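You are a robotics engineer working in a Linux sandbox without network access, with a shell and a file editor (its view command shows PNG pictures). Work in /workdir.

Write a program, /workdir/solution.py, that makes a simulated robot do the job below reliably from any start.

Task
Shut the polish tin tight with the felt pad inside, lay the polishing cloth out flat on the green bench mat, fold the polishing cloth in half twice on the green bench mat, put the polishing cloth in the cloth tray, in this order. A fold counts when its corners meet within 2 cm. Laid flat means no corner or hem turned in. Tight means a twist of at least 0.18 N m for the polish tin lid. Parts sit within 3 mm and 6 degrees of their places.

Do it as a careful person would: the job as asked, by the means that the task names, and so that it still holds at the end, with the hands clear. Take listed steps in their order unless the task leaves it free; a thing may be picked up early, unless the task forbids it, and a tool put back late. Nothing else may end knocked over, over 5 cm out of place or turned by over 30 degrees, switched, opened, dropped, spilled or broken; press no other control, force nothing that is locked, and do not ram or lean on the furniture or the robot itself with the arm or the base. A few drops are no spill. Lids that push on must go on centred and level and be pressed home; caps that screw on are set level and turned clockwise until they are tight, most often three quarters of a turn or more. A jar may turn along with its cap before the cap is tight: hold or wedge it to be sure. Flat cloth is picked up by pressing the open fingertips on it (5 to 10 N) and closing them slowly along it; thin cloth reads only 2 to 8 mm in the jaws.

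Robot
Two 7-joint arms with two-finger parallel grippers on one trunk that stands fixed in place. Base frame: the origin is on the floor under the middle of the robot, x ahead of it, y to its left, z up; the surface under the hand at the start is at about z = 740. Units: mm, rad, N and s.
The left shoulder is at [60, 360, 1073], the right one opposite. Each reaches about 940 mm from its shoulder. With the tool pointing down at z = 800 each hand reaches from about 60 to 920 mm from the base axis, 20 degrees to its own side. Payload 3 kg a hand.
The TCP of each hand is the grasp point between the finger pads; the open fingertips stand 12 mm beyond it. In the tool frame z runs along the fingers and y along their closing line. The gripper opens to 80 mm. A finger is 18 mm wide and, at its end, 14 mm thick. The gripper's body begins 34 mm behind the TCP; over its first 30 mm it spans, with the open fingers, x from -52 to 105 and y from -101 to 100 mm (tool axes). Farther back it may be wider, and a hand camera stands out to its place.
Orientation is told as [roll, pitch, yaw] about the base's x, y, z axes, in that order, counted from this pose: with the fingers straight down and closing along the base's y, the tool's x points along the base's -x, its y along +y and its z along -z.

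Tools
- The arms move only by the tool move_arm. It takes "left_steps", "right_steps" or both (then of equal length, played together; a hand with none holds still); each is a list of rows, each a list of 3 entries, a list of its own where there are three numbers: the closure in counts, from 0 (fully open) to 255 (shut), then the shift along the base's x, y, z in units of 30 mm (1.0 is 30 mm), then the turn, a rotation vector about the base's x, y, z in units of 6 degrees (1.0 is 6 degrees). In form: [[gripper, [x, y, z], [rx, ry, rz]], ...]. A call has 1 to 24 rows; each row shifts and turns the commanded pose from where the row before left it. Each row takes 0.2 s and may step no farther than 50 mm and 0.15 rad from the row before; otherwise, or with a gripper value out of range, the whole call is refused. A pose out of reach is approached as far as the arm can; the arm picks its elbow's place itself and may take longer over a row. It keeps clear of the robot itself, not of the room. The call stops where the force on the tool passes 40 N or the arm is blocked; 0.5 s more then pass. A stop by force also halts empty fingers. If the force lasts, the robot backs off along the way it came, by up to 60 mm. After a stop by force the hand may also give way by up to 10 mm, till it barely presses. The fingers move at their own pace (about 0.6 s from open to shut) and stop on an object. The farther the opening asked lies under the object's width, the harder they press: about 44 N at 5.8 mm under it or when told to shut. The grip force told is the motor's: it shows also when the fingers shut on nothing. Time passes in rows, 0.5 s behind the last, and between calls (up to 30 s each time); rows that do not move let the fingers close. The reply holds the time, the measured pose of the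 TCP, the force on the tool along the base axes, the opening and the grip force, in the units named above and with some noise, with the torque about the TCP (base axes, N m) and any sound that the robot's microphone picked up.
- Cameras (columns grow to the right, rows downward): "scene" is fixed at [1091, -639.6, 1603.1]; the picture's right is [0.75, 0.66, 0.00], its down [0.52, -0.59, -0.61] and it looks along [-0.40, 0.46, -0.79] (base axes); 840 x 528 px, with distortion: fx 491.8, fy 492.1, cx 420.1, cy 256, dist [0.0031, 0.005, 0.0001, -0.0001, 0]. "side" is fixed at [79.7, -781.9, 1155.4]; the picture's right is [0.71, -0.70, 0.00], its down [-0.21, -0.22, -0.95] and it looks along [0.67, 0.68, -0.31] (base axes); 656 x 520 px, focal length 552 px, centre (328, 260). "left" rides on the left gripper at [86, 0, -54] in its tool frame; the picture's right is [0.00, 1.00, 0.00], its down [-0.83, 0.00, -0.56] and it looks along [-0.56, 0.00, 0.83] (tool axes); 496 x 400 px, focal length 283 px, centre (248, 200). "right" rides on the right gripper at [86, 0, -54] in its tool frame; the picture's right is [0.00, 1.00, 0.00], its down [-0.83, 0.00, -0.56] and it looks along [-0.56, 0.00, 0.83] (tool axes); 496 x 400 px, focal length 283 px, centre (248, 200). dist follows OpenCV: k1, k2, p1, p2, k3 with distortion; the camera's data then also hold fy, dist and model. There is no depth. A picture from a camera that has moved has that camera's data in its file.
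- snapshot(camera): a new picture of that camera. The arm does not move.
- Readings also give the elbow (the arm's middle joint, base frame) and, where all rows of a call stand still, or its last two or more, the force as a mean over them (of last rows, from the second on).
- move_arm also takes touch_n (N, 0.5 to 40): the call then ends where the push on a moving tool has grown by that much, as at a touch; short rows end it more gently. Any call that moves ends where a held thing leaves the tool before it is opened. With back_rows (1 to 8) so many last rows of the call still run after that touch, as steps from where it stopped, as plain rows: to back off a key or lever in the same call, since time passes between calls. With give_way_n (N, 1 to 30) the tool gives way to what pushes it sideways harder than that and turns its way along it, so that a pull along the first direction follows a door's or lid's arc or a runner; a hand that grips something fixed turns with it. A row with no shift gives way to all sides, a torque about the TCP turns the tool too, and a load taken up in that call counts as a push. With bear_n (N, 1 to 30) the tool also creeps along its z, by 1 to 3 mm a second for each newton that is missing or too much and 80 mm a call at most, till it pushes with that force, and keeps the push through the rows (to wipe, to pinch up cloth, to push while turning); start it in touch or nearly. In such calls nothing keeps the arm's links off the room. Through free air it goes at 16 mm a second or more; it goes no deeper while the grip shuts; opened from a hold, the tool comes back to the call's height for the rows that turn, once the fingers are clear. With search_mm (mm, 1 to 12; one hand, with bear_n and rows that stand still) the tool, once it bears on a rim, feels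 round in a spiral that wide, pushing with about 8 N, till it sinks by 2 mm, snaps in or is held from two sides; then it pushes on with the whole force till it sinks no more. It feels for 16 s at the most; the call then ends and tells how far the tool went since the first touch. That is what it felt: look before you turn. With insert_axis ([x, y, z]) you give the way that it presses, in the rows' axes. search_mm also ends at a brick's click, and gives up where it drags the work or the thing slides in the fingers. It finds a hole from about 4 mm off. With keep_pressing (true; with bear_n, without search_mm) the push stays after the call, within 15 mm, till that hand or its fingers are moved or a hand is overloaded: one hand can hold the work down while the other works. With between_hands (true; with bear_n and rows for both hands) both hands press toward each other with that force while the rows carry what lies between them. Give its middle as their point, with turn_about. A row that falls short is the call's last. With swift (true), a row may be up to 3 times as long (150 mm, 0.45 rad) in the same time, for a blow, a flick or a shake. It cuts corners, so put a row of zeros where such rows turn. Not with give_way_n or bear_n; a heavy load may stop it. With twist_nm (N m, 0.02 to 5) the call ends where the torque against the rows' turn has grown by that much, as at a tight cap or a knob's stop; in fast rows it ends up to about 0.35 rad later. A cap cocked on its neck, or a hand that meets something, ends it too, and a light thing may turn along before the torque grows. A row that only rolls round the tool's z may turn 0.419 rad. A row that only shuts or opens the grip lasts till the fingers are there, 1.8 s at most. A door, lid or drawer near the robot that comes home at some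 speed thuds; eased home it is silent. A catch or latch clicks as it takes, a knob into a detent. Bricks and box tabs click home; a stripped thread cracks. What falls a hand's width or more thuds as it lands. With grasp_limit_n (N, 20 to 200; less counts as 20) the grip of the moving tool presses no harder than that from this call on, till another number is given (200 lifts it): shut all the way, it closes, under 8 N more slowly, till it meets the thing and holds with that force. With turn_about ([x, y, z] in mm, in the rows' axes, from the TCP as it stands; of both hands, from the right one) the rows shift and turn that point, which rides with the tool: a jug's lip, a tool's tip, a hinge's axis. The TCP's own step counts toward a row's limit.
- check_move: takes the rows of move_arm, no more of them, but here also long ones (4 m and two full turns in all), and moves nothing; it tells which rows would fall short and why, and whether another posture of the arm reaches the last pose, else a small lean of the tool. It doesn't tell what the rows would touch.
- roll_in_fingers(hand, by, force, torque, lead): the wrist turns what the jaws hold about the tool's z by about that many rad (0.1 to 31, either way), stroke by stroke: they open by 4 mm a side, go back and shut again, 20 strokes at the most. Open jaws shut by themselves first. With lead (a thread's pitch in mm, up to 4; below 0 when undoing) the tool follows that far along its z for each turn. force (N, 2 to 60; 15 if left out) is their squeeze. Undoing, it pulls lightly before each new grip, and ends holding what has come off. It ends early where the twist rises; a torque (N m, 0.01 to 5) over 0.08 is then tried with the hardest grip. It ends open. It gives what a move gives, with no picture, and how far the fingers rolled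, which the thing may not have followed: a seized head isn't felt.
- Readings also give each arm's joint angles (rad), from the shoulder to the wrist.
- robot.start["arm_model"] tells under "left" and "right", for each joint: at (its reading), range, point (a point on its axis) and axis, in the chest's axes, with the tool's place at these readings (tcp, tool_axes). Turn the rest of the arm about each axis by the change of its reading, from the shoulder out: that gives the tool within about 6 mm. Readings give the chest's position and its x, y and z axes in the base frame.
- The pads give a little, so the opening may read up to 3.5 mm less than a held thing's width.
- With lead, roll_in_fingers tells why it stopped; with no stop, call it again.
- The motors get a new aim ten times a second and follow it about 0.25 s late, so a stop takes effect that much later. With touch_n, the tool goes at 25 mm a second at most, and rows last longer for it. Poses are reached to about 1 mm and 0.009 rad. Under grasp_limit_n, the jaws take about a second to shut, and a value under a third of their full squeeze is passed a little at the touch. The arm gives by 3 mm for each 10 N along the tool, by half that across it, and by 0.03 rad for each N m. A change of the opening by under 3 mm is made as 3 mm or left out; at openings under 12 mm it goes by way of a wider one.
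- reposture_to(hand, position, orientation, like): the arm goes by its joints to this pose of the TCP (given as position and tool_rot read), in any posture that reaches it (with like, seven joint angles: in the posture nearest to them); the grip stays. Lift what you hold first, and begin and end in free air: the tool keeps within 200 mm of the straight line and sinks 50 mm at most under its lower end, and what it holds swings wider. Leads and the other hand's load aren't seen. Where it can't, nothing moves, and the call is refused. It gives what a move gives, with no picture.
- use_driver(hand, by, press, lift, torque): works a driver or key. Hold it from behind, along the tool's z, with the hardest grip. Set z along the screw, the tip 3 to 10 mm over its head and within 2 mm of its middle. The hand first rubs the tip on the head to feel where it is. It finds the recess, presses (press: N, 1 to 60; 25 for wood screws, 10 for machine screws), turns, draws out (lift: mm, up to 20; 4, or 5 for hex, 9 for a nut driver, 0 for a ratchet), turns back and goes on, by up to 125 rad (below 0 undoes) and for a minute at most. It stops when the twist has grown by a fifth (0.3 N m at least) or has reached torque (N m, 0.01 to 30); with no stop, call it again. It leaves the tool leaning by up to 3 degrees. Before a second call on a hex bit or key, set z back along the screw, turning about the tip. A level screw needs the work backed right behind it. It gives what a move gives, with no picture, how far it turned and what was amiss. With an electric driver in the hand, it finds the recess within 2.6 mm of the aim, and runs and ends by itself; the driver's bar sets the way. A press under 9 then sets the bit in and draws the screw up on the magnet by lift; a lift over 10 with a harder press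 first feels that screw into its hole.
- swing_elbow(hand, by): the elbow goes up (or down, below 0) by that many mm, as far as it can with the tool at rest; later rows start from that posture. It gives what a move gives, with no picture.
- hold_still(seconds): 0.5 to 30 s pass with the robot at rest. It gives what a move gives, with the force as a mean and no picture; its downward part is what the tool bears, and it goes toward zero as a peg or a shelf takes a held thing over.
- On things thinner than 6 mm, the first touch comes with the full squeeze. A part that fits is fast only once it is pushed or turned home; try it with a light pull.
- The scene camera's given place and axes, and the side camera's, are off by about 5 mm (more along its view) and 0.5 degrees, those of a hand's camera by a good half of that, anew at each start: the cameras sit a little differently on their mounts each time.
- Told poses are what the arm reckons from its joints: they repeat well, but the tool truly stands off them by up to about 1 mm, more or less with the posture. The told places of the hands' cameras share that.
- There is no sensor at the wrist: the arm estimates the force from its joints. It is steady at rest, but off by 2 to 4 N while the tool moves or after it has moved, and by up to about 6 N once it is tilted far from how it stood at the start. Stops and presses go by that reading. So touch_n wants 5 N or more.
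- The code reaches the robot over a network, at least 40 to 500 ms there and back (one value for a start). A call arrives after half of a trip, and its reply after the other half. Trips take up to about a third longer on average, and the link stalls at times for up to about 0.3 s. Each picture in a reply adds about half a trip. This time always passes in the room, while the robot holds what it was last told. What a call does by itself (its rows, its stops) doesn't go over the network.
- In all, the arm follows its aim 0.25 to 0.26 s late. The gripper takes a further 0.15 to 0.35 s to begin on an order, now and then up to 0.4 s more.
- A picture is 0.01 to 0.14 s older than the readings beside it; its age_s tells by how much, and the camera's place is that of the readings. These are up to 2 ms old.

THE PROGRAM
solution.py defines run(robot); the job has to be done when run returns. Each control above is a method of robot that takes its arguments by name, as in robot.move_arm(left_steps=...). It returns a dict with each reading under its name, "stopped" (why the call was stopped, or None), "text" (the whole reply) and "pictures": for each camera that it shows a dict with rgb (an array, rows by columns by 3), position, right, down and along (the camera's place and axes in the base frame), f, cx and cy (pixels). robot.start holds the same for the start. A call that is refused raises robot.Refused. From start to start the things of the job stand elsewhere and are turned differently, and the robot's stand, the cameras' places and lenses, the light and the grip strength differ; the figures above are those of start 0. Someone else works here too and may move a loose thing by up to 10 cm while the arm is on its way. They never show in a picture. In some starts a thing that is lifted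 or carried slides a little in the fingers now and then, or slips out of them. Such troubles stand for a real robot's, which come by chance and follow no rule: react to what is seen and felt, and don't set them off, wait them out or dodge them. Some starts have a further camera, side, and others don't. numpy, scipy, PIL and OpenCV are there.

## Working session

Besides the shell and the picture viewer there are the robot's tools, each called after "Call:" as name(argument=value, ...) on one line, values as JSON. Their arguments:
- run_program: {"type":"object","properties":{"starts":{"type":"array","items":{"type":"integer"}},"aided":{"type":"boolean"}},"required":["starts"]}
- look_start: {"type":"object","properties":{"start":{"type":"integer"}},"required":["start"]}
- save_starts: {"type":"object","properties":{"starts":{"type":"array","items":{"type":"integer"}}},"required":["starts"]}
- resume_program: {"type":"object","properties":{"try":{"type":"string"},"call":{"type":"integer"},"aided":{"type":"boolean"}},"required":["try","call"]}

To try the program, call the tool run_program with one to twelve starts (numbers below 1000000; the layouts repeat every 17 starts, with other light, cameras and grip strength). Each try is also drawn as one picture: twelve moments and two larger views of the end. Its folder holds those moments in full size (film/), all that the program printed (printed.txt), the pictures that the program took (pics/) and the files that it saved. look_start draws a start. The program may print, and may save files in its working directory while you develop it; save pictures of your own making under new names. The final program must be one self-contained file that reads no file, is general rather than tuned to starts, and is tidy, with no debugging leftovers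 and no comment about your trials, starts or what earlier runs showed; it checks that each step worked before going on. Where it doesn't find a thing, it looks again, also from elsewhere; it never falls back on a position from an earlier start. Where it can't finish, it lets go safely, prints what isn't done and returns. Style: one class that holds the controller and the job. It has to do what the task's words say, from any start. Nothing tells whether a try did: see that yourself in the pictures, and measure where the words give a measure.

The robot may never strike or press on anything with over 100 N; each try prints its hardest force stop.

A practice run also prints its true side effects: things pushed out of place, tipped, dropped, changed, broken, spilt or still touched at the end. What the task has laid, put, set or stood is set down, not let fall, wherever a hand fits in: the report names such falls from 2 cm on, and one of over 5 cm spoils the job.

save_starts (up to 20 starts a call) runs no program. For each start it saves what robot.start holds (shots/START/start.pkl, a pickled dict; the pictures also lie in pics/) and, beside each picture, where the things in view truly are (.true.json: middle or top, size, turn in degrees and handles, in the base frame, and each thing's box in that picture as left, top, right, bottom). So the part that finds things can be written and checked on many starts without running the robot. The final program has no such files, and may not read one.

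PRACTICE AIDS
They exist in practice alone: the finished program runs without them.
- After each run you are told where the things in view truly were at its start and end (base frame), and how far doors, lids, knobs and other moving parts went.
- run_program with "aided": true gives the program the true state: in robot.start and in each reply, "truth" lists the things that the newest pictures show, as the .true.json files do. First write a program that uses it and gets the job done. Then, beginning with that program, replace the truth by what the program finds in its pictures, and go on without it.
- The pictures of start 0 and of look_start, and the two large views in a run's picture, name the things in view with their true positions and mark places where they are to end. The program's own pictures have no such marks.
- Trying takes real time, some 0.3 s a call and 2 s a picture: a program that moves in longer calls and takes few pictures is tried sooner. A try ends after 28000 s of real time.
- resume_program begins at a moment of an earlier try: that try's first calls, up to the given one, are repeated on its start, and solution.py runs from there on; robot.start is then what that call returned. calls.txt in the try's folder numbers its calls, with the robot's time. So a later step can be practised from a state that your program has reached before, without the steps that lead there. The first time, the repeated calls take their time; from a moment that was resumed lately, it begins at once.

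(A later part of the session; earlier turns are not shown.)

View /workdir/v/scene_a.png

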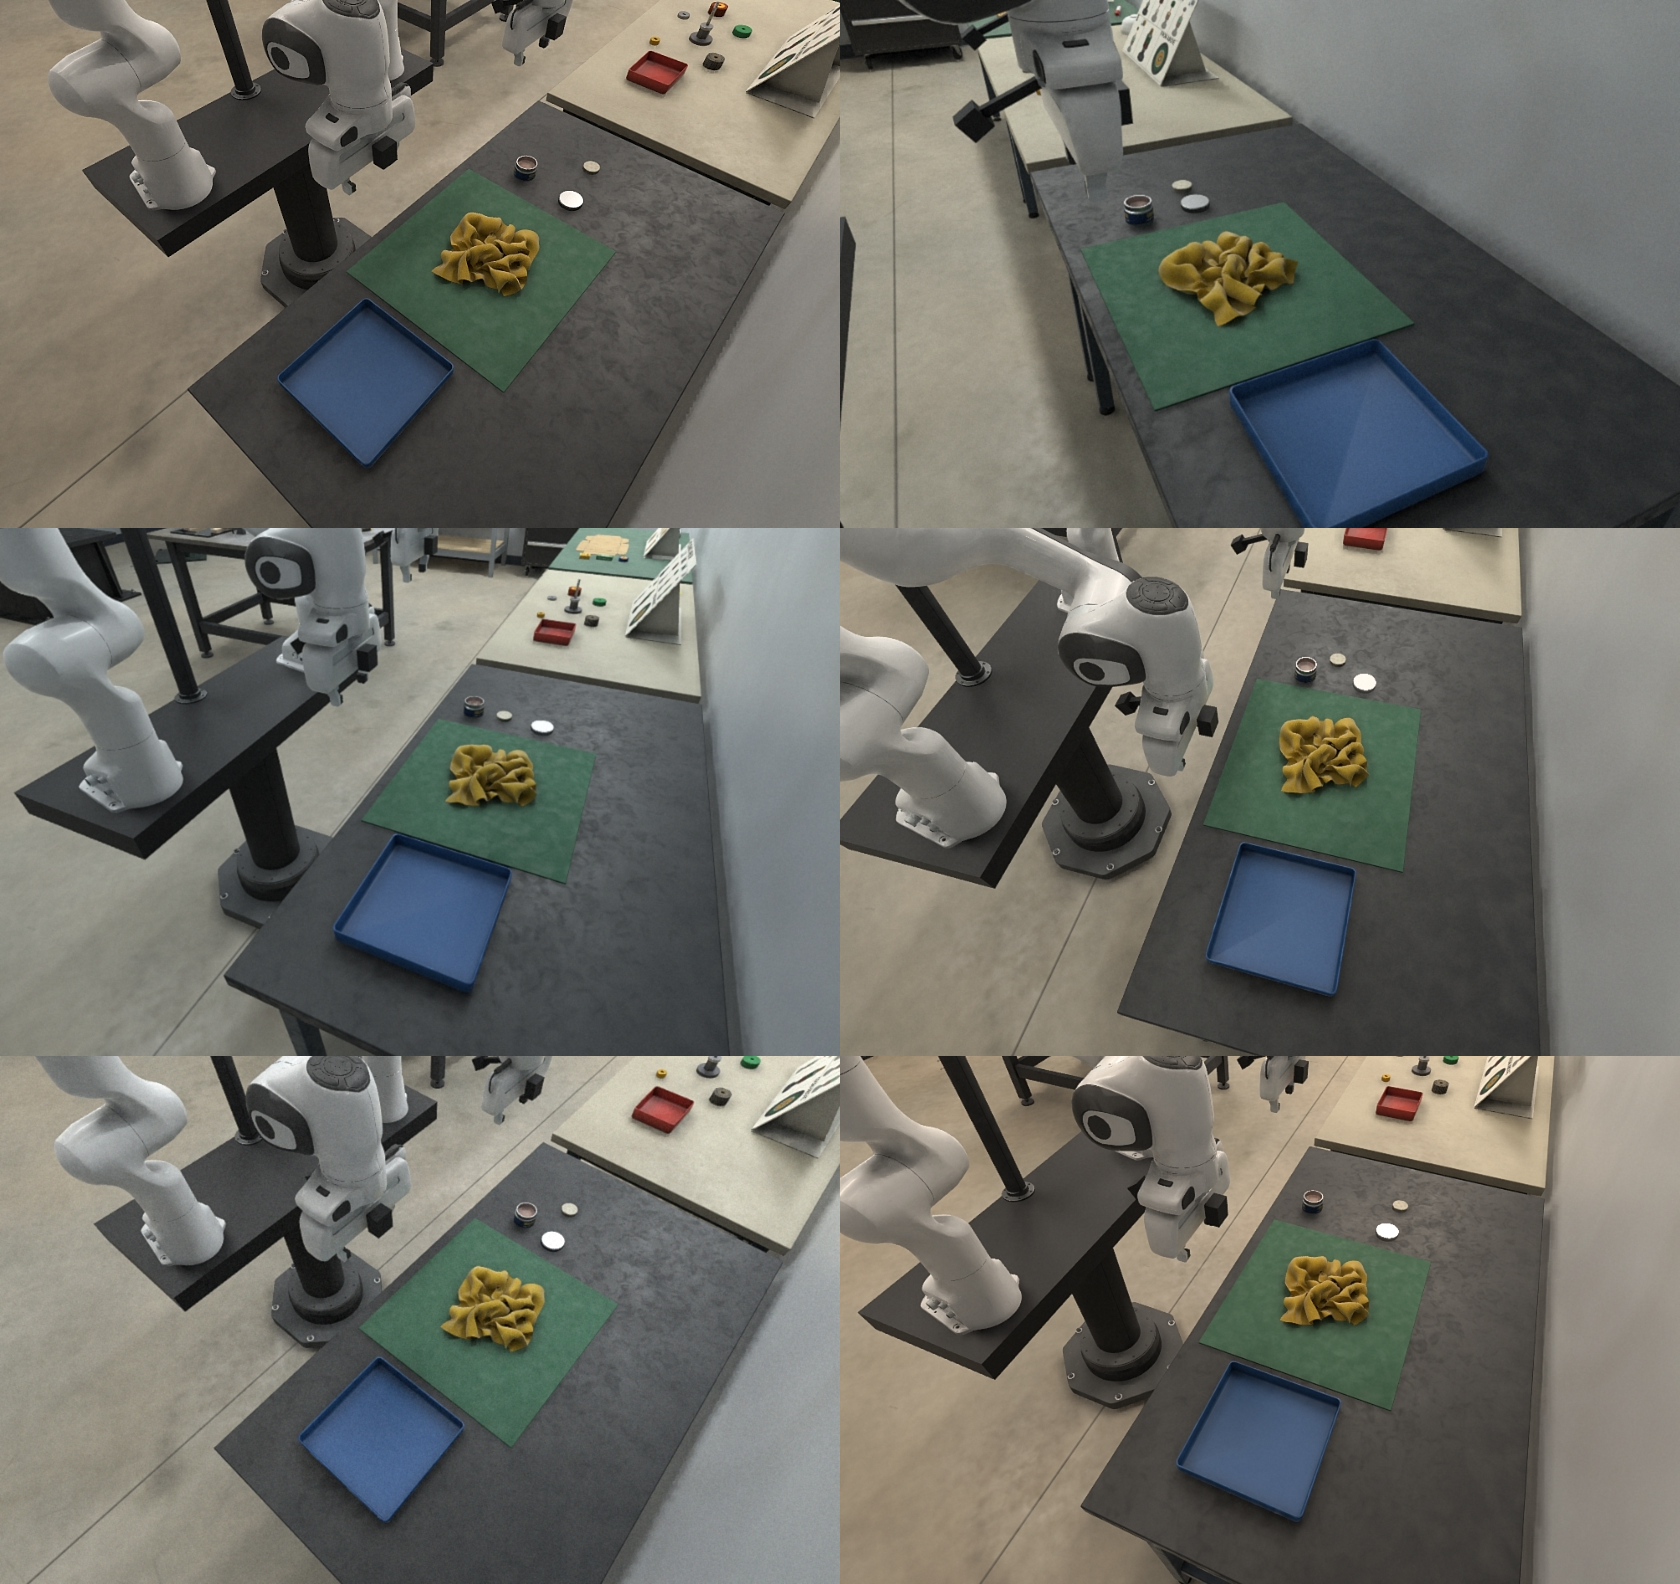

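View /workdir/v/scene_b.png

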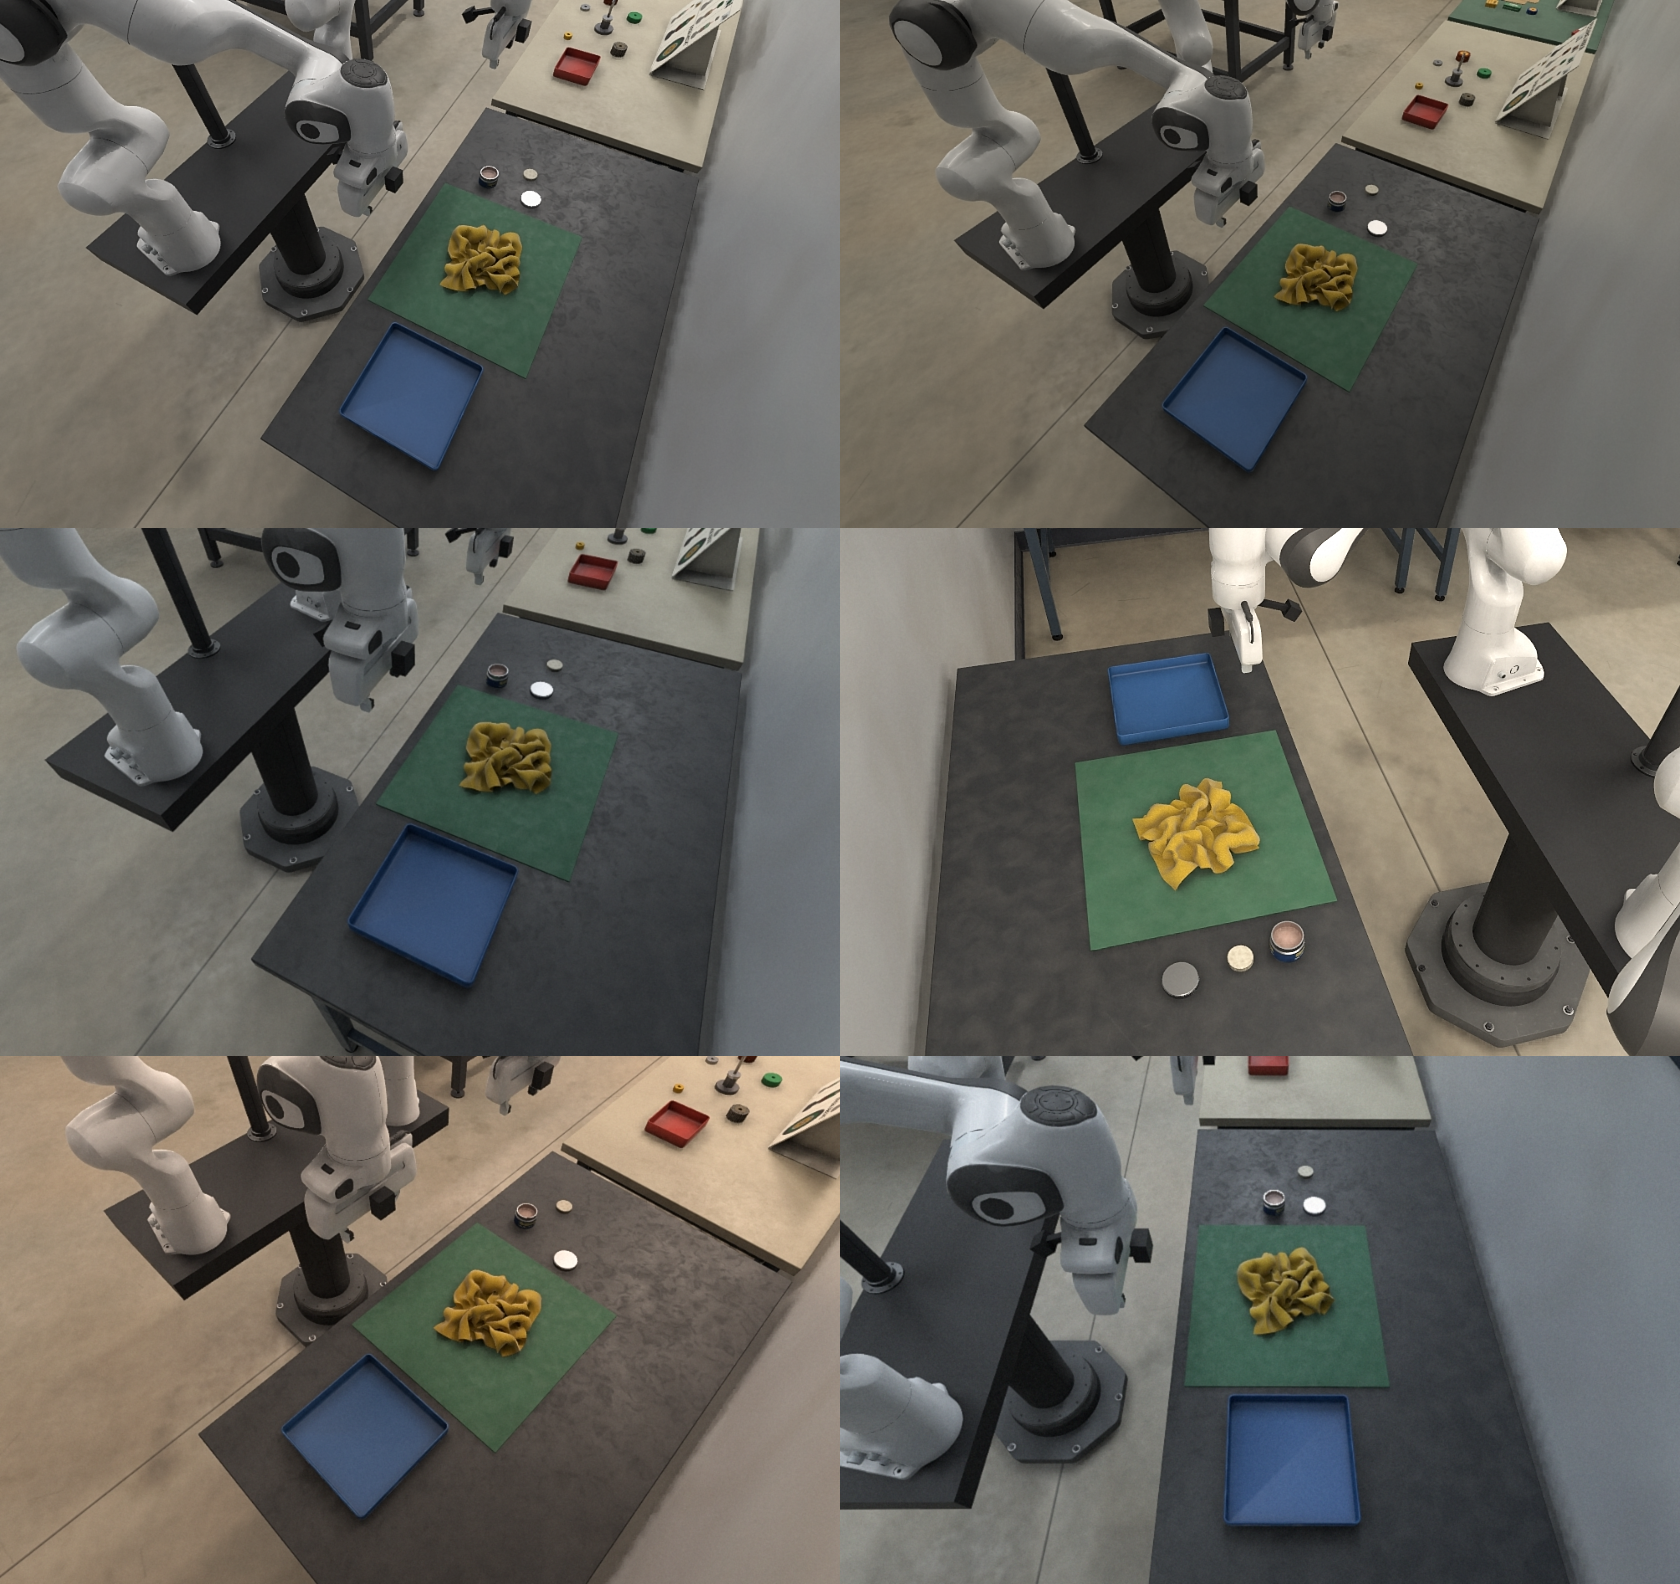

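View /workdir/v/scene_c.png

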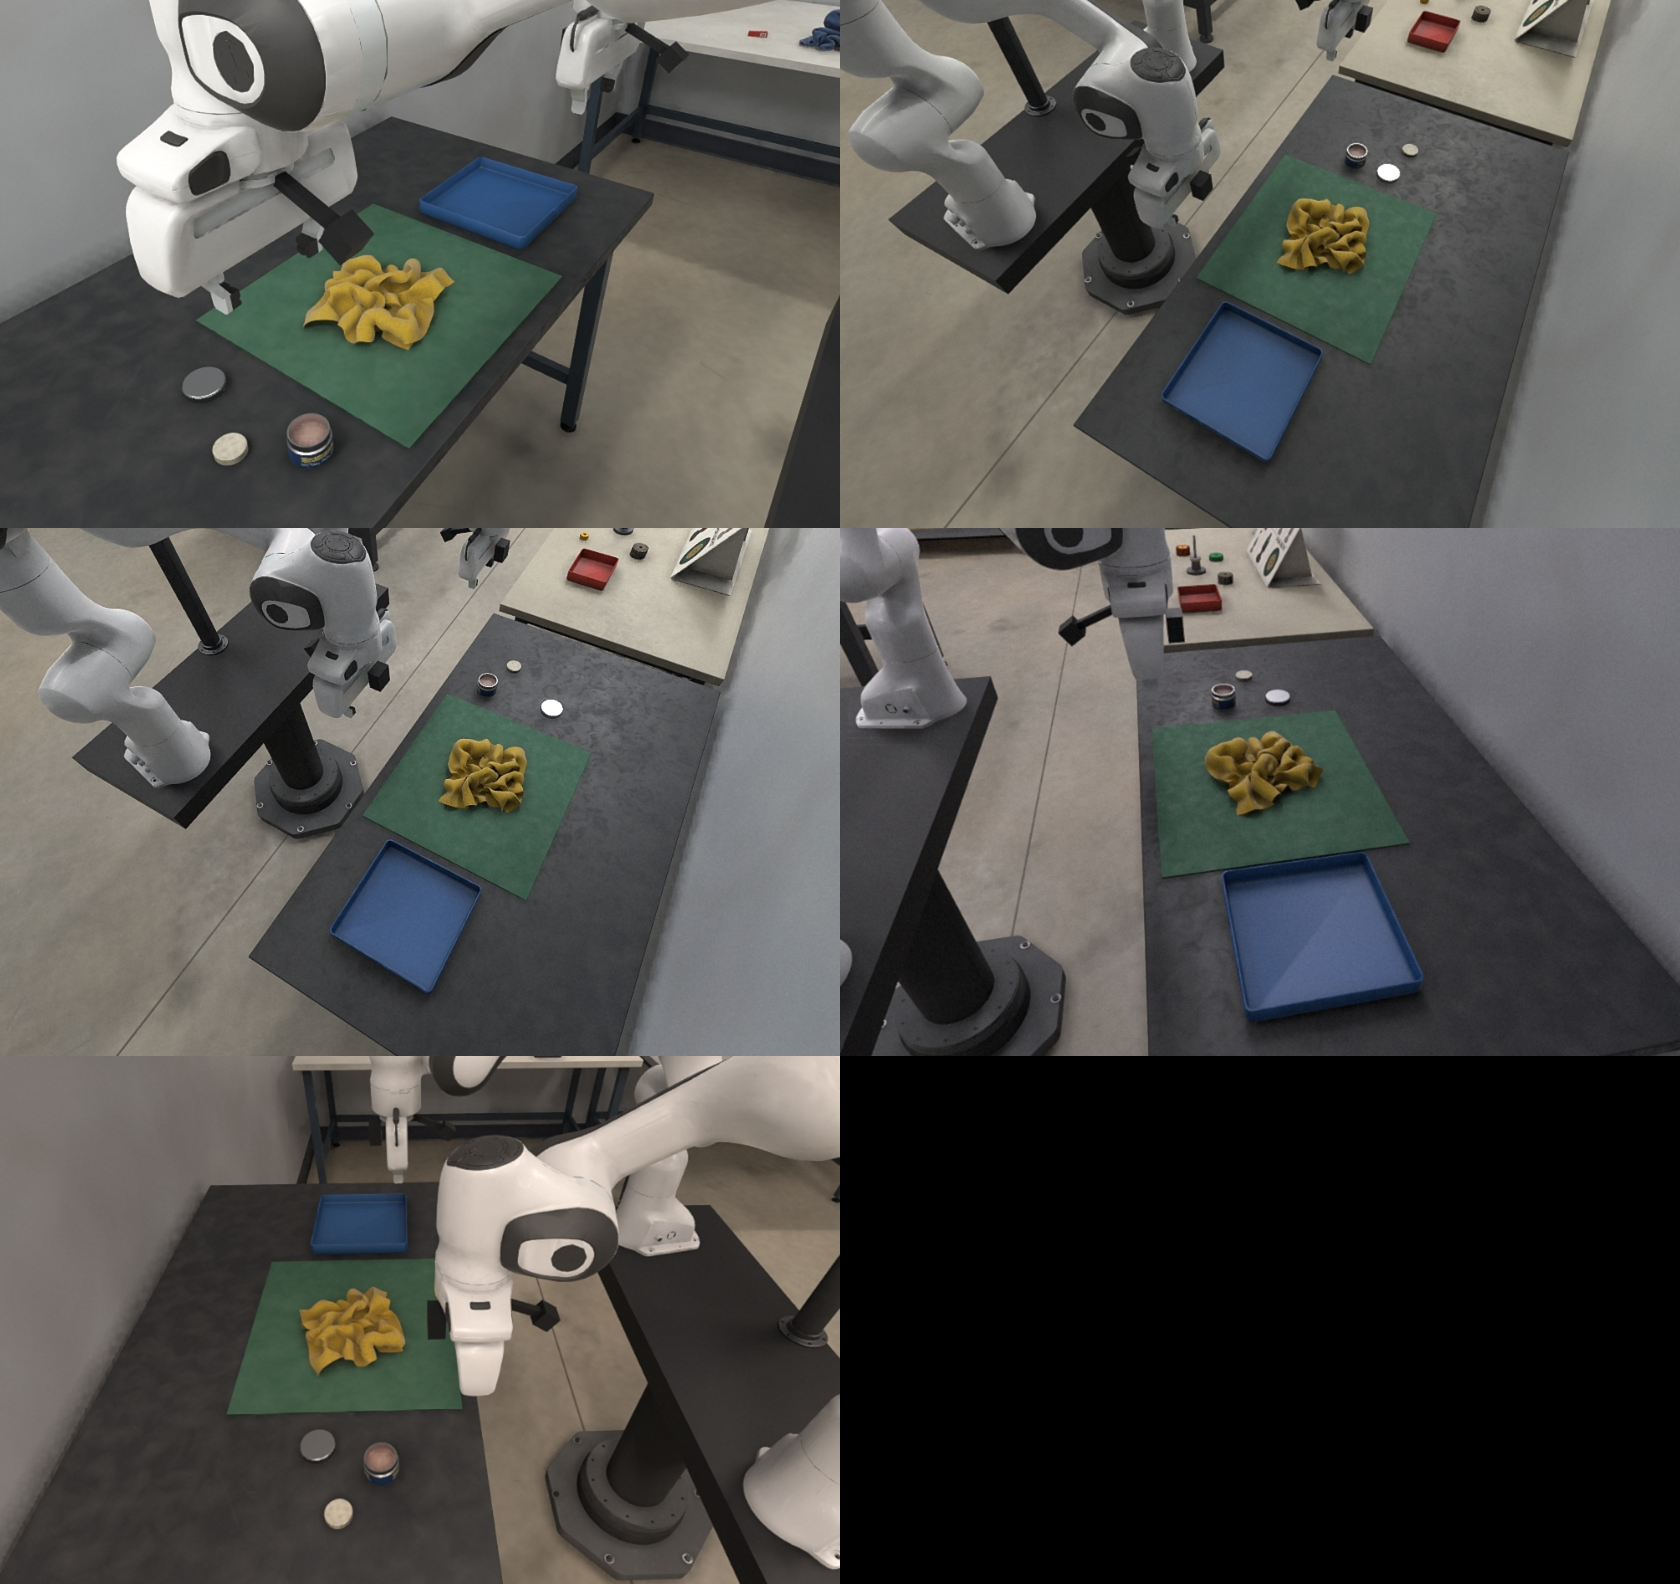

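```bash
cd /workdir; python3 -c "
import json,pickle, numpy as np
for i in range(17):
    s=pickle.load(open(f'shots/{i}/start.pkl','rb'))
    t=json.load(open(f'shots/{i}/pics/000_scene.true.json'))['things']
    print(i, s['left_position'], s['right_position'], s['pictures']['scene']['position'], s['pictures']['side']['position'] if 'side' in s['pictures'] else None)
    for x in t:
        print('    ',x['name'], x.get('centre',x.get('top')), x.get('size'), x.get('yaw'), x.get('own_corners',''), x.get('lies_open',''), x.get('top_z',''))
"
```

```text
0 [626.5, 258.3, 1059.7] [622.1, -230.8, 1048.9] [1091.  -639.6 1603.1] [  79.7 -781.9 1155.4]
     polish tin [675.0, 250.0, 760.0] [56.0, 56.0, 40.0] -78.0   
     felt pad [795.0, 379.0, 746.0] [42.0, 42.0, 12.0] -65.0   
     polish tin lid [816.0, 239.0, 746.0] [58.0, 58.0, 12.0] -101.0   
     polishing cloth [765.0, -29.0, 759.0] None None [[660.0, 30.0, 745.0], [696.0, -147.0, 745.0], [853.0, -97.0, 745.0], [822.0, 87.0, 745.0]] 0.33 794.0
     green bench mat [765.0, -50.0, 744.0] [430.0, 410.0] -90.0   
     cloth tray [765.0, -415.0, 744.0] [229.0, 229.0] -90.0   
     cloth tray [765.0, -415.0, 755.0] [235.0, 235.0, 30.0] -90.0   
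1 [553.2, 209.6, 1054.5] [519.2, -245.3, 1087.5] [ 418.9 -875.  1373.9] [ 216.9  705.3 1109.9]
     polish tin [687.0, 235.0, 760.0] [56.0, 56.0, 40.0] -112.0   
     felt pad [807.0, 321.0, 746.0] [42.0, 42.0, 12.0] -122.0   
     polish tin lid [805.0, 237.0, 746.0] [58.0, 58.0, 12.0] -76.0   
     polishing cloth [765.0, -29.0, 759.0] None None [[660.0, 30.0, 745.0], [696.0, -147.0, 745.0], [853.0, -96.0, 745.0], [822.0, 88.0, 745.0]] 0.33 794.0
     green bench mat [765.0, -50.0, 744.0] [430.0, 410.0] -90.0   
     cloth tray [765.0, -415.0, 744.0] [229.0, 229.0] -90.0   
2 [450.1, 256.5, 1092.2] [524.0, -209.5, 1014.1] [ 947.6 -867.3 1412.1] [ 886.9  748.3 1153.5]
     polish tin [633.0, 241.0, 760.0] [56.0, 56.0, 40.0] -107.0   
     felt pad [719.0, 248.0, 746.0] [42.0, 42.0, 12.0] -114.0   
     polish tin lid [827.0, 230.0, 746.0] [58.0, 58.0, 12.0] -102.0   
     polishing cloth [765.0, -29.0, 759.0] None None [[660.0, 30.0, 745.0], [696.0, -147.0, 745.0], [853.0, -96.0, 745.0], [822.0, 88.0, 745.0]] 0.33 794.0
     green bench mat [765.0, -50.0, 744.0] [430.0, 410.0] -90.0   
     cloth tray [765.0, -415.0, 744.0] [229.0, 229.0] -90.0   
     cloth tray [765.0, -415.0, 755.0] [235.0, 235.0, 30.0] -90.0   
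3 [595.1, 238.2, 990.7] [551.2, -246.9, 1005.2] [ 798.6 -690.4 1646.2] [  985.9 -1342.3  1146.6]
     polish tin [674.0, 214.0, 760.0] [56.0, 56.0, 40.0] -89.0   
     felt pad [747.0, 285.0, 746.0] [42.0, 42.0, 12.0] -83.0   
     polish tin lid [827.0, 219.0, 746.0] [58.0, 58.0, 12.0] -91.0   
     polishing cloth [765.0, -29.0, 759.0] None None [[660.0, 30.0, 745.0], [696.0, -147.0, 745.0], [853.0, -96.0, 745.0], [822.0, 88.0, 745.0]] 0.33 794.0
     green bench mat [765.0, -50.0, 744.0] [430.0, 410.0] -90.0   
     cloth tray [765.0, -415.0, 744.0] [229.0, 229.0] -90.0   
     cloth tray [765.0, -415.0, 755.0] [235.0, 235.0, 30.0] -90.0   
4 [565.1, 245.2, 1035.6] [608.9, -254.4, 1086.7] [1009.7 -588.3 1676.2] [ 462.2  851.3 1092.7]
     polish tin [658.0, 248.0, 760.0] [56.0, 56.0, 40.0] -102.0   
     felt pad [732.0, 352.0, 746.0] [42.0, 42.0, 12.0] -63.0   
     polish tin lid [756.0, 230.0, 746.0] [58.0, 58.0, 12.0] -118.0   
     polishing cloth [765.0, -29.0, 759.0] None None [[660.0, 30.0, 745.0], [696.0, -147.0, 745.0], [853.0, -96.0, 745.0], [822.0, 88.0, 745.0]] 0.33 794.0
     green bench mat [765.0, -50.0, 744.0] [430.0, 410.0] -90.0   
     cloth tray [765.0, -415.0, 744.0] [229.0, 229.0] -90.0   
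     cloth tray [765.0, -415.0, 755.0] [235.0, 235.0, 30.0] -90.0   
5 [537.1, 255.2, 1035.8] [584.1, -259.0, 1051.9] [ 910.8 -755.  1575.4] [ 269.9 -902.  1231.7]
     polish tin [634.0, 258.0, 760.0] [56.0, 56.0, 40.0] -80.0   
     felt pad [857.0, 350.0, 746.0] [42.0, 42.0, 12.0] -60.0   
     polish tin lid [848.0, 232.0, 746.0] [58.0, 58.0, 12.0] -92.0   
     polishing cloth [765.0, -29.0, 759.0] None None [[660.0, 30.0, 745.0], [696.0, -147.0, 745.0], [853.0, -96.0, 745.0], [822.0, 88.0, 745.0]] 0.33 794.0
     green bench mat [765.0, -50.0, 744.0] [430.0, 410.0] -90.0   
     cloth tray [765.0, -415.0, 744.0] [229.0, 229.0] -90.0   
     cloth tray [765.0, -415.0, 755.0] [235.0, 235.0, 30.0] -90.0   
6 [613.3, 326.1, 1089.2] [542.2, -149.2, 1015.9] [ 894.4 -619.5 1685.7] [ 388.7 -927.2 1262.8]
     polish tin [665.0, 236.0, 760.0] [56.0, 56.0, 40.0] -109.0   
     felt pad [769.0, 316.0, 746.0] [42.0, 42.0, 12.0] -82.0   
     polish tin lid [804.0, 225.0, 746.0] [58.0, 58.0, 12.0] -89.0   
     polishing cloth [765.0, -29.0, 759.0] None None [[660.0, 30.0, 745.0], [696.0, -147.0, 745.0], [853.0, -96.0, 745.0], [822.0, 88.0, 745.0]] 0.33 794.0
     green bench mat [765.0, -50.0, 744.0] [430.0, 410.0] -90.0   
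     cloth tray [765.0, -415.0, 744.0] [229.0, 229.0] -90.0   
     cloth tray [765.0, -415.0, 755.0] [235.0, 235.0, 30.0] -90.0   
7 [347.2, 666.1, 986.0] [591.5, -159.0, 1026.8] [1005.1 -684.3 1678.1] [ 745.5 1171.5 1115.9]
     polish tin [677.0, 254.0, 760.0] [56.0, 56.0, 40.0] -60.0   
     felt pad [742.0, 377.0, 746.0] [42.0, 42.0, 12.0] -62.0   
     polish tin lid [825.0, 229.0, 746.0] [58.0, 58.0, 12.0] -93.0   
     polishing cloth [765.0, -29.0, 759.0] None None [[660.0, 30.0, 745.0], [696.0, -147.0, 745.0], [853.0, -96.0, 745.0], [822.0, 88.0, 745.0]] 0.33 794.0
     green bench mat [765.0, -50.0, 744.0] [430.0, 410.0] -90.0   
     cloth tray [765.0, -415.0, 744.0] [229.0, 229.0] -90.0   
     cloth tray [765.0, -415.0, 755.0] [235.0, 235.0, 30.0] -90.0   
8 [553.4, 317.9, 985.8] [593.7, -261.9, 1070.9] [ 919.5 -766.5 1559.6] [ 428.3 -983.2 1154.2]
     polish tin [643.0, 227.0, 760.0] [56.0, 56.0, 40.0] -96.0   
     felt pad [763.0, 354.0, 746.0] [42.0, 42.0, 12.0] -60.0   
     polish tin lid [762.0, 238.0, 746.0] [58.0, 58.0, 12.0] -73.0   
     polishing cloth [765.0, -29.0, 759.0] None None [[660.0, 30.0, 745.0], [696.0, -147.0, 745.0], [853.0, -96.0, 745.0], [822.0, 88.0, 745.0]] 0.33 794.0
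     green bench mat [765.0, -50.0, 744.0] [430.0, 410.0] -90.0   
     cloth tray [765.0, -415.0, 744.0] [229.0, 229.0] -90.0   
     cloth tray [765.0, -415.0, 755.0] [235.0, 235.0, 30.0] -90.0   
9 [436.9, 748.3, 999.5] [635.2, -220.7, 1003.4] [ 837.2  823.1 1793.7] [ 713.  1571.1 1198.7]
     polish tin [662.0, 237.0, 760.0] [56.0, 56.0, 40.0] -115.0   
     felt pad [740.0, 241.0, 746.0] [42.0, 42.0, 12.0] -95.0   
     polish tin lid [840.0, 257.0, 746.0] [58.0, 58.0, 12.0] -87.0   
     polishing cloth [765.0, -29.0, 759.0] None None [[660.0, 30.0, 745.0], [696.0, -147.0, 745.0], [853.0, -96.0, 745.0], [822.0, 88.0, 745.0]] 0.33 794.0
     green bench mat [765.0, -50.0, 744.0] [430.0, 410.0] -90.0   
     cloth tray [765.0, -415.0, 744.0] [229.0, 229.0] -90.0   
     cloth tray [765.0, -415.0, 755.0] [235.0, 235.0, 30.0] -90.0   
     scrap tray [735.0, 890.0, 757.0] [150.0, 130.0, 35.0] -90.0   
10 [581.0, 224.9, 1083.2] [610.6, -223.9, 1084.7] [1068.8 -569.3 1665.7] [ 135.8 -828.7 1204.5]
     polish tin [641.0, 261.0, 760.0] [56.0, 56.0, 40.0] -126.0   
     felt pad [688.0, 371.0, 746.0] [42.0, 42.0, 12.0] -117.0   
     polish tin lid [797.0, 219.0, 746.0] [58.0, 58.0, 12.0] -83.0   
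     polishing cloth [765.0, -29.0, 759.0] None None [[660.0, 30.0, 745.0], [696.0, -147.0, 745.0], [853.0, -96.0, 745.0], [822.0, 88.0, 745.0]] 0.33 794.0
     green bench mat [765.0, -50.0, 744.0] [430.0, 410.0] -90.0   
     cloth tray [765.0, -415.0, 744.0] [229.0, 229.0] -90.0   
     cloth tray [765.0, -415.0, 755.0] [235.0, 235.0, 30.0] -90.0   
11 [569.9, 225.5, 1091.6] [502.5, -235.0, 1078.4] [ 700.7 -674.  1663.7] [1053.3 -960.3 1078.6]
     polish tin [745.0, 230.0, 760.0] [56.0, 56.0, 40.0] -119.0   
     felt pad [833.0, 360.0, 746.0] [42.0, 42.0, 12.0] -63.0   
     polish tin lid [849.0, 232.0, 746.0] [58.0, 58.0, 12.0] -77.0   
     polishing cloth [765.0, -29.0, 759.0] None None [[660.0, 30.0, 745.0], [696.0, -147.0, 745.0], [853.0, -97.0, 745.0], [822.0, 87.0, 745.0]] 0.33 794.0
     green bench mat [765.0, -50.0, 744.0] [430.0, 410.0] -90.0   
     cloth tray [765.0, -415.0, 744.0] [229.0, 229.0] -90.0   
12 [599.8, 297.8, 1084.2] [543.4, -251.8, 1078.2] [ 238.3  574.9 1410.6] [1047.8 -949.9 1136.7]
     polish tin [654.0, 242.0, 760.0] [56.0, 56.0, 40.0] -108.0   
     felt pad [736.0, 303.0, 746.0] [42.0, 42.0, 12.0] -108.0   
     polish tin lid [850.0, 252.0, 746.0] [58.0, 58.0, 12.0] -105.0   
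     polishing cloth [765.0, -29.0, 759.0] None None [[660.0, 30.0, 745.0], [696.0, -147.0, 745.0], [853.0, -97.0, 745.0], [822.0, 87.0, 745.0]] 0.33 794.0
     green bench mat [765.0, -50.0, 744.0] [430.0, 410.0] -90.0   
     cloth tray [765.0, -415.0, 744.0] [229.0, 229.0] -90.0   
     cloth tray [765.0, -415.0, 755.0] [235.0, 235.0, 30.0] -90.0   
13 [638.3, 243.1, 1052.8] [554.8, -245.8, 989.8] [ 936.4 -656.7 1647.3] [ 250.  1114.7 1128.7]
     polish tin [729.0, 239.0, 760.0] [56.0, 56.0, 40.0] -95.0   
     felt pad [846.0, 340.0, 746.0] [42.0, 42.0, 12.0] -59.0   
     polish tin lid [824.0, 233.0, 746.0] [58.0, 58.0, 12.0] -81.0   
     polishing cloth [765.0, -29.0, 759.0] None None [[660.0, 30.0, 745.0], [696.0, -147.0, 745.0], [853.0, -96.0, 745.0], [822.0, 88.0, 745.0]] 0.33 794.0
     green bench mat [765.0, -50.0, 744.0] [430.0, 410.0] -90.0   
     cloth tray [765.0, -415.0, 744.0] [229.0, 229.0] -90.0   
     cloth tray [765.0, -415.0, 755.0] [235.0, 235.0, 30.0] -90.0   
14 [562.8, 306.3, 1039.9] [542.7, -173.1, 1070.7] [ 917.5 -615.1 1692.1] [ 197.6 1131.1 1168.1]
     polish tin [645.0, 238.0, 760.0] [56.0, 56.0, 40.0] -65.0   
     felt pad [679.0, 353.0, 746.0] [42.0, 42.0, 12.0] -54.0   
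     polish tin lid [832.0, 255.0, 746.0] [58.0, 58.0, 12.0] -79.0   
     polishing cloth [765.0, -29.0, 759.0] None None [[660.0, 30.0, 745.0], [696.0, -147.0, 745.0], [853.0, -96.0, 745.0], [822.0, 88.0, 745.0]] 0.33 794.0
     green bench mat [765.0, -50.0, 744.0] [430.0, 410.0] -90.0   
     cloth tray [765.0, -415.0, 744.0] [229.0, 229.0] -90.0   
15 [574.0, 266.6, 1024.1] [577.9, -156.1, 1048.1] [ 598.6 -883.2 1418. ] [ 364.4  815.  1057.7]
     polish tin [726.0, 248.0, 760.0] [56.0, 56.0, 40.0] -79.0   
     felt pad [793.0, 366.0, 746.0] [42.0, 42.0, 12.0] -71.0   
     polish tin lid [855.0, 244.0, 746.0] [58.0, 58.0, 12.0] -110.0   
     polishing cloth [765.0, -29.0, 759.0] None None [[660.0, 30.0, 745.0], [696.0, -147.0, 745.0], [853.0, -96.0, 745.0], [822.0, 88.0, 745.0]] 0.33 794.0
     green bench mat [765.0, -50.0, 744.0] [430.0, 410.0] -90.0   
     cloth tray [765.0, -415.0, 744.0] [229.0, 229.0] -90.0   
     cloth tray [765.0, -415.0, 755.0] [235.0, 235.0, 30.0] -90.0   
16 [573.1, 261.8, 995.0] [662.3, -212.8, 1021.6] [ 644.2  704.9 1481.6] [ 297.7 -929.8 1082.1]
     polish tin [696.0, 284.0, 760.0] [56.0, 56.0, 40.0] -88.0   
     felt pad [760.0, 358.0, 746.0] [42.0, 42.0, 12.0] -83.0   
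     polish tin lid [804.0, 241.0, 746.0] [58.0, 58.0, 12.0] -113.0   
     polishing cloth [765.0, -29.0, 759.0] None None [[660.0, 30.0, 745.0], [696.0, -147.0, 745.0], [853.0, -96.0, 745.0], [822.0, 88.0, 745.0]] 0.33 794.0
     green bench mat [765.0, -50.0, 744.0] [430.0, 410.0] -90.0   
     cloth tray [765.0, -415.0, 744.0] [229.0, 229.0] -90.0   
     cloth tray [765.0, -415.0, 755.0] [235.0, 235.0, 30.0] -90.0   
```

```bash
mkdir -p /workdir/dev && cd /workdir/dev && cat > base.py <<'EOF'
import time, json, pickle
import numpy as np, cv2
from scipy.spatial.transform import Rotation as Rot

DOWN = np.diag([-1.0, 1.0, -1.0])
def ori(yaw=0.0, lean=0.0, toward=0.0):
    """yaw about z (deg), then fingers lean by `lean` deg toward base direction `toward` (deg)."""
    t = np.radians(toward)
    axis = np.array([np.sin(t), -np.cos(t), 0.0])
    return Rot.from_rotvec(axis*np.radians(lean)).as_matrix() @ Rot.from_euler('z', yaw, degrees=True).as_matrix() @ DOWN

class B:
    def __init__(s, robot):
        s.r = robot; s.last = robot.start; s.n = 0; s.t0 = time.time()
        s.grip = {h: float(np.clip(255*(1-s.last[h+'_grip_width']/80), 0, 255)) for h in ('left','right')}
        for h in s.grip:
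            if s.last[h+'_finger_force'] > 5: s.grip[h] = 255
        s.truth = robot.start.get('truth')
    def pos(s, h): return np.array(s.last[h+'_position'], float)
    def rot(s, h): return Rot.from_euler('xyz', s.last[h+'_tool_rot']).as_matrix() @ DOWN
    def note(s, rep, tag=''):
        s.n += 1
        if 'left_position' in rep: s.last = rep
        if rep.get('truth'): s.truth = rep['truth']
        o = f"[{s.n}] {tag} t={rep.get('time')} real={time.time()-s.t0:.0f} stop={rep.get('stopped')} pics={list(rep.get('pictures',{}))}"
        for h in getattr(s,'hands',('left','right')):
            if h+'_position' in rep:
                o += f"\n     {h[0]} p={rep[h+'_position']} r={rep[h+'_tool_rot']} F={rep[h+'_force']} M={rep[h+'_moment']} w={rep[h+'_grip_width']} ff={rep[h+'_finger_force']}"
        extra = [l for l in rep['text'].split('\n') if not l.startswith(('left_','right_','time','chest'))]
        if extra: o += '\n     ' + ' | '.join(extra)[:500]
        print(o)
        return rep
    def cloth(s):
        t = s.truth
        if isinstance(t, dict): t = t.get('things', t)
        for x in t or []:
            if x['name']=='polishing cloth': return x
    def thing(s, name):
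        t = s.truth
        if isinstance(t, dict): t = t.get('things', t)
        for x in t or []:
            if x['name']==name: return x
    def snap(s, cam):
        rep = s.r.snapshot(camera=cam); s.n += 1
        if rep.get('truth'): s.truth = rep['truth']
        return rep['pictures'][cam]
    def play(s, paths, tag='', **kw):
        """paths: hand -> list of (p, R, grip) absolute poses."""
        rows = {}
        for h, path in paths.items():
            p, R = s.pos(h), s.rot(h); rr = []
            for q, Q, g in path:
                rr.append([float(g), ((np.array(q)-p)/30).tolist(), (Rot.from_matrix(Q@R.T).as_rotvec()/np.radians(6)).tolist()])
                p, R = np.array(q,float), Q
            rows[h] = rr; s.grip[h] = path[-1][2]
        n = len(next(iter(rows.values()))); s.hands = tuple(rows)
        for i in range(0, n, 24):
            rep = s.note(s.r.move_arm(**{h+'_steps': rr[i:i+24] for h, rr in rows.items()}, **kw), tag)
            if rep['stopped']: break
        return rep
    def go(s, left=None, right=None, step=40, turn=0.13, wait=0, tag='', **kw):
        """each hand: waypoint (p,R,g) or list of them; None entries keep."""
        T = {h: (t if isinstance(t, list) else [t]) for h, t in (('left',left),('right',right)) if t is not None}
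        cur = {h: (s.pos(h), s.rot(h), s.grip[h]) for h in T}
        paths = {h: [] for h in T}
        for k in range(len(next(iter(T.values())))):
            nxt = {h: tuple(c if v is None else v for c, v in zip(cur[h], T[h][k])) for h in T}
            rv = {h: Rot.from_matrix(nxt[h][1]@cur[h][1].T).as_rotvec() for h in T}
            n = max(1, *[int(np.ceil(max(np.linalg.norm(np.array(nxt[h][0])-cur[h][0])/step, np.linalg.norm(rv[h])/turn))) for h in T])
            for h in T:
                for i in range(1, n+1):
                    a = i/n
                    paths[h].append((cur[h][0]+(np.array(nxt[h][0])-cur[h][0])*a, Rot.from_rotvec(rv[h]*a).as_matrix()@cur[h][1], nxt[h][2]))
                cur[h] = (np.array(nxt[h][0],float), nxt[h][1], nxt[h][2])
        for h in T: paths[h] += [paths[h][-1]]*wait
        return s.play(paths, tag, **kw)
    def raw(s, tag='', **kw):
        s.hands = tuple(h for h in ('left','right') if h+'_steps' in kw)
        for h in s.hands: s.grip[h] = kw[h+'_steps'][-1][0]
        return s.note(s.r.move_arm(**kw), tag)
def cnt(w): return float(np.clip(255*(1-w/80), 0, 255))
EOF
cat > mk.sh <<'EOF'
#!/bin/bash
cat /workdir/dev/base.py "$1" > /workdir/solution.py
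EOF
chmod +x mk.sh
cat > e1.py <<'EOF'
def run(robot):
    b = B(robot)
    print(type(b.truth), json.dumps(b.truth)[:1500])
    tin = np.array(b.thing('polish tin')['centre'])
    rep = b.go(left=([tin[0]-20, tin[1]+20, 860], ori(), 0), right=([700,-60,900], ori(), 0))
    print(rep.keys()); print(rep['text'])
    p = b.r.snapshot(camera='left'); print(p.keys(), p['text'])
    b.snap('right')
    b.go(left=([600,400,950], ori(), 0), right=([740,-40,880], ori(0,-25), 0))
    b.snap('right')
    b.go(right=([650,20,830], ori(), 0))
    b.snap('right')
    b.go(right=([680,-140,830], ori(), 0))
    b.snap('right')
    print(b.cloth())
    print(b.r.check_move(right_steps=[[0,[6,0,-2.5],[0,0,0]]])['text'])
EOF
./mk.sh e1.py
```

```text
(no output)
```

Call:
run_program(starts=[0], aided=true)

```text
start 0: the program ran to its end; ended at 8 s after 10 calls; force stops 0; side effects: none; picture: runs/002_start0/film.png
truly, at the start (base frame, mm): polish tin middle [675.0, 250.0, 760.0], turned -78.0 degrees; felt pad middle [795.0, 379.0, 746.0], turned -65.0 degrees; polish tin lid middle [816.0, 239.0, 746.0], turned -101.0 degrees; polishing cloth middle [765.0, -29.0, 759.0], its own corners [[660.0, 30.0, 745.0], [696.0, -147.0, 745.0], [853.0, -97.0, 745.0], [822.0, 87.0, 745.0]], 33% lying open; green bench mat top [765.0, -50.0, 744.0], turned -90.0 degrees; cloth tray top [765.0, -415.0, 744.0], turned -90.0 degrees; cloth tray middle [765.0, -415.0, 755.0], turned -90.0 degrees
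truly, at the end (base frame, mm): polish tin middle [675.0, 250.0, 760.0], turned -78.0 degrees; felt pad middle [795.0, 379.0, 746.0], turned -65.0 degrees; polish tin lid middle [816.0, 239.0, 746.0], turned -101.0 degrees; polishing cloth middle [765.0, -29.0, 759.0], its own corners [[660.0, 30.0, 745.0], [696.0, -147.0, 745.0], [853.0, -97.0, 745.0], [822.0, 87.0, 745.0]], 33% lying open; green bench mat top [765.0, -50.0, 744.0], turned -90.0 degrees; cloth tray top [765.0, -415.0, 744.0], turned -90.0 degrees; cloth tray middle [765.0, -415.0, 755.0], turned -90.0 degrees
nger_force', 'right_joint angles', 'right_elbow', "left joints allow a turn about the tool's z of", "right joints allow a turn about the tool's z of", 'chest position', 'chest axes', 'truth', 'pictures'])
time: 2.0
left_position: [655.0, 269.4, 860.8]
left_tool_rot: [0.0, -0.002, 0.004]
left_force: [-0.4, -1.1, 1.9]
left_moment: [0.09, -0.17, 0.03]
left_grip_width: 80.0
left_finger_force: 0.0
left_joint angles: [0.086, 0.457, 0.068, 2.025, -0.049, 0.658, 0.185]
left_elbow: [271.9, 335.9, 1319.7]
right_position: [700.1, -59.4, 900.2]
right_tool_rot: [-0.002, 0.0, 0.0]
right_force: [-0.5, 1.0, 1.0]
right_moment: [-0.02, 0.02, -0.09]
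right_grip_width: 80.0
right_finger_force: 0.1
right_joint angles: [0.339, 0.679, 0.126, 1.531, -0.099, 0.939, 0.496]
right_elbow: [304.0, -263.1, 1267.9]
left joints allow a turn about the tool's z of: [4.363, -2.443]
right joints allow a turn about the tool's z of: [1.92, -4.538]
chest position: [-0.3, -0.4, 1073.0]
chest axes: [[1.0, 0.0, 0.0003], [0.0, 1.0, 0.0002], [-0.0003, -0.0002, 1.0]]
dict_keys(['stopped', 'text', 'taken', 'truth', 'pictures']) taken
[3]  t=4.5 real=3 stop=None pics=[]
     l p=[600.6, 400.3, 949.0] r=[0.0, 0.007, -0.007] F=[0.5, -1.1, 1.6] M=[0.09, -0.04, 0.07] w=80.0 ff=0.0
     r p=[731.0, -45.0, 884.3] r=[0.0, 0.331, 0.0] F=[0.7, 0.5, 0.3] M=[0.02, 0.18, 0.16] w=80.0 ff=0.2
     right hand out of reach, approached as far as the arm can: row 5 (row 5: the arm is stretched; short by 10.0 mm and 0.087 rad) | left joints allow a turn about the tool's z of: [3.665, -2.094] | right joints allow a turn about the tool's z of: [1.571, -4.189]
[5]  t=6.5 real=5 stop=None pics=[]
     r p=[649.3, 19.7, 830.7] r=[0.001, 0.003, 0.0] F=[0.2, 0.5, -0.9] M=[0.02, 0.04, 0.01] w=80.0 ff=0.1
     right joints allow a turn about the tool's z of: [1.92, -4.712]
[7]  t=8.2 real=6 stop=None pics=[]
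     r p=[680.2, -139.7, 830.4] r=[0.003, 0.002, 0.002] F=[-2.0, 1.7, 0.4] M=[-0.11, -0.06, 0.05] w=80.0 ff=0.1
     right joints allow a turn about the tool's z of: [2.269, -4.538]
{'name': 'polishing cloth', 'centre': [765.0, -29.0, 759.0], 'corners': [[660.0, 30.0, 745.0], [696.0, -147.0, 745.0], [876.0, -73.0, 768.0], [822.0, 87.0, 745.0]], 'top_z': 794.0, 'own_corners': [[660.0, 30.0, 745.0], [696.0, -147.0, 745.0], [853.0, -97.0, 745.0], [822.0, 87.0, 745.0]], 'lies_open': 0.33}
right hand would fall short: row 1 (row 1: the arm is stretched; short by 33.0 mm and 0.0 rad; no clear posture reaches the last pose from here)
```

```bash
cd /workdir; ls -R . | grep -v shots | head -20; ls -d */
```

```text
.:
dev
pics
runs
solution.py
start0
v

./dev:
base.py
e1.py
mk.sh

./pics:

./runs:
002_start0

./runs/002_start0:
calls.txt
dev/
pics/
runs/
shots/
start0/
v/
```

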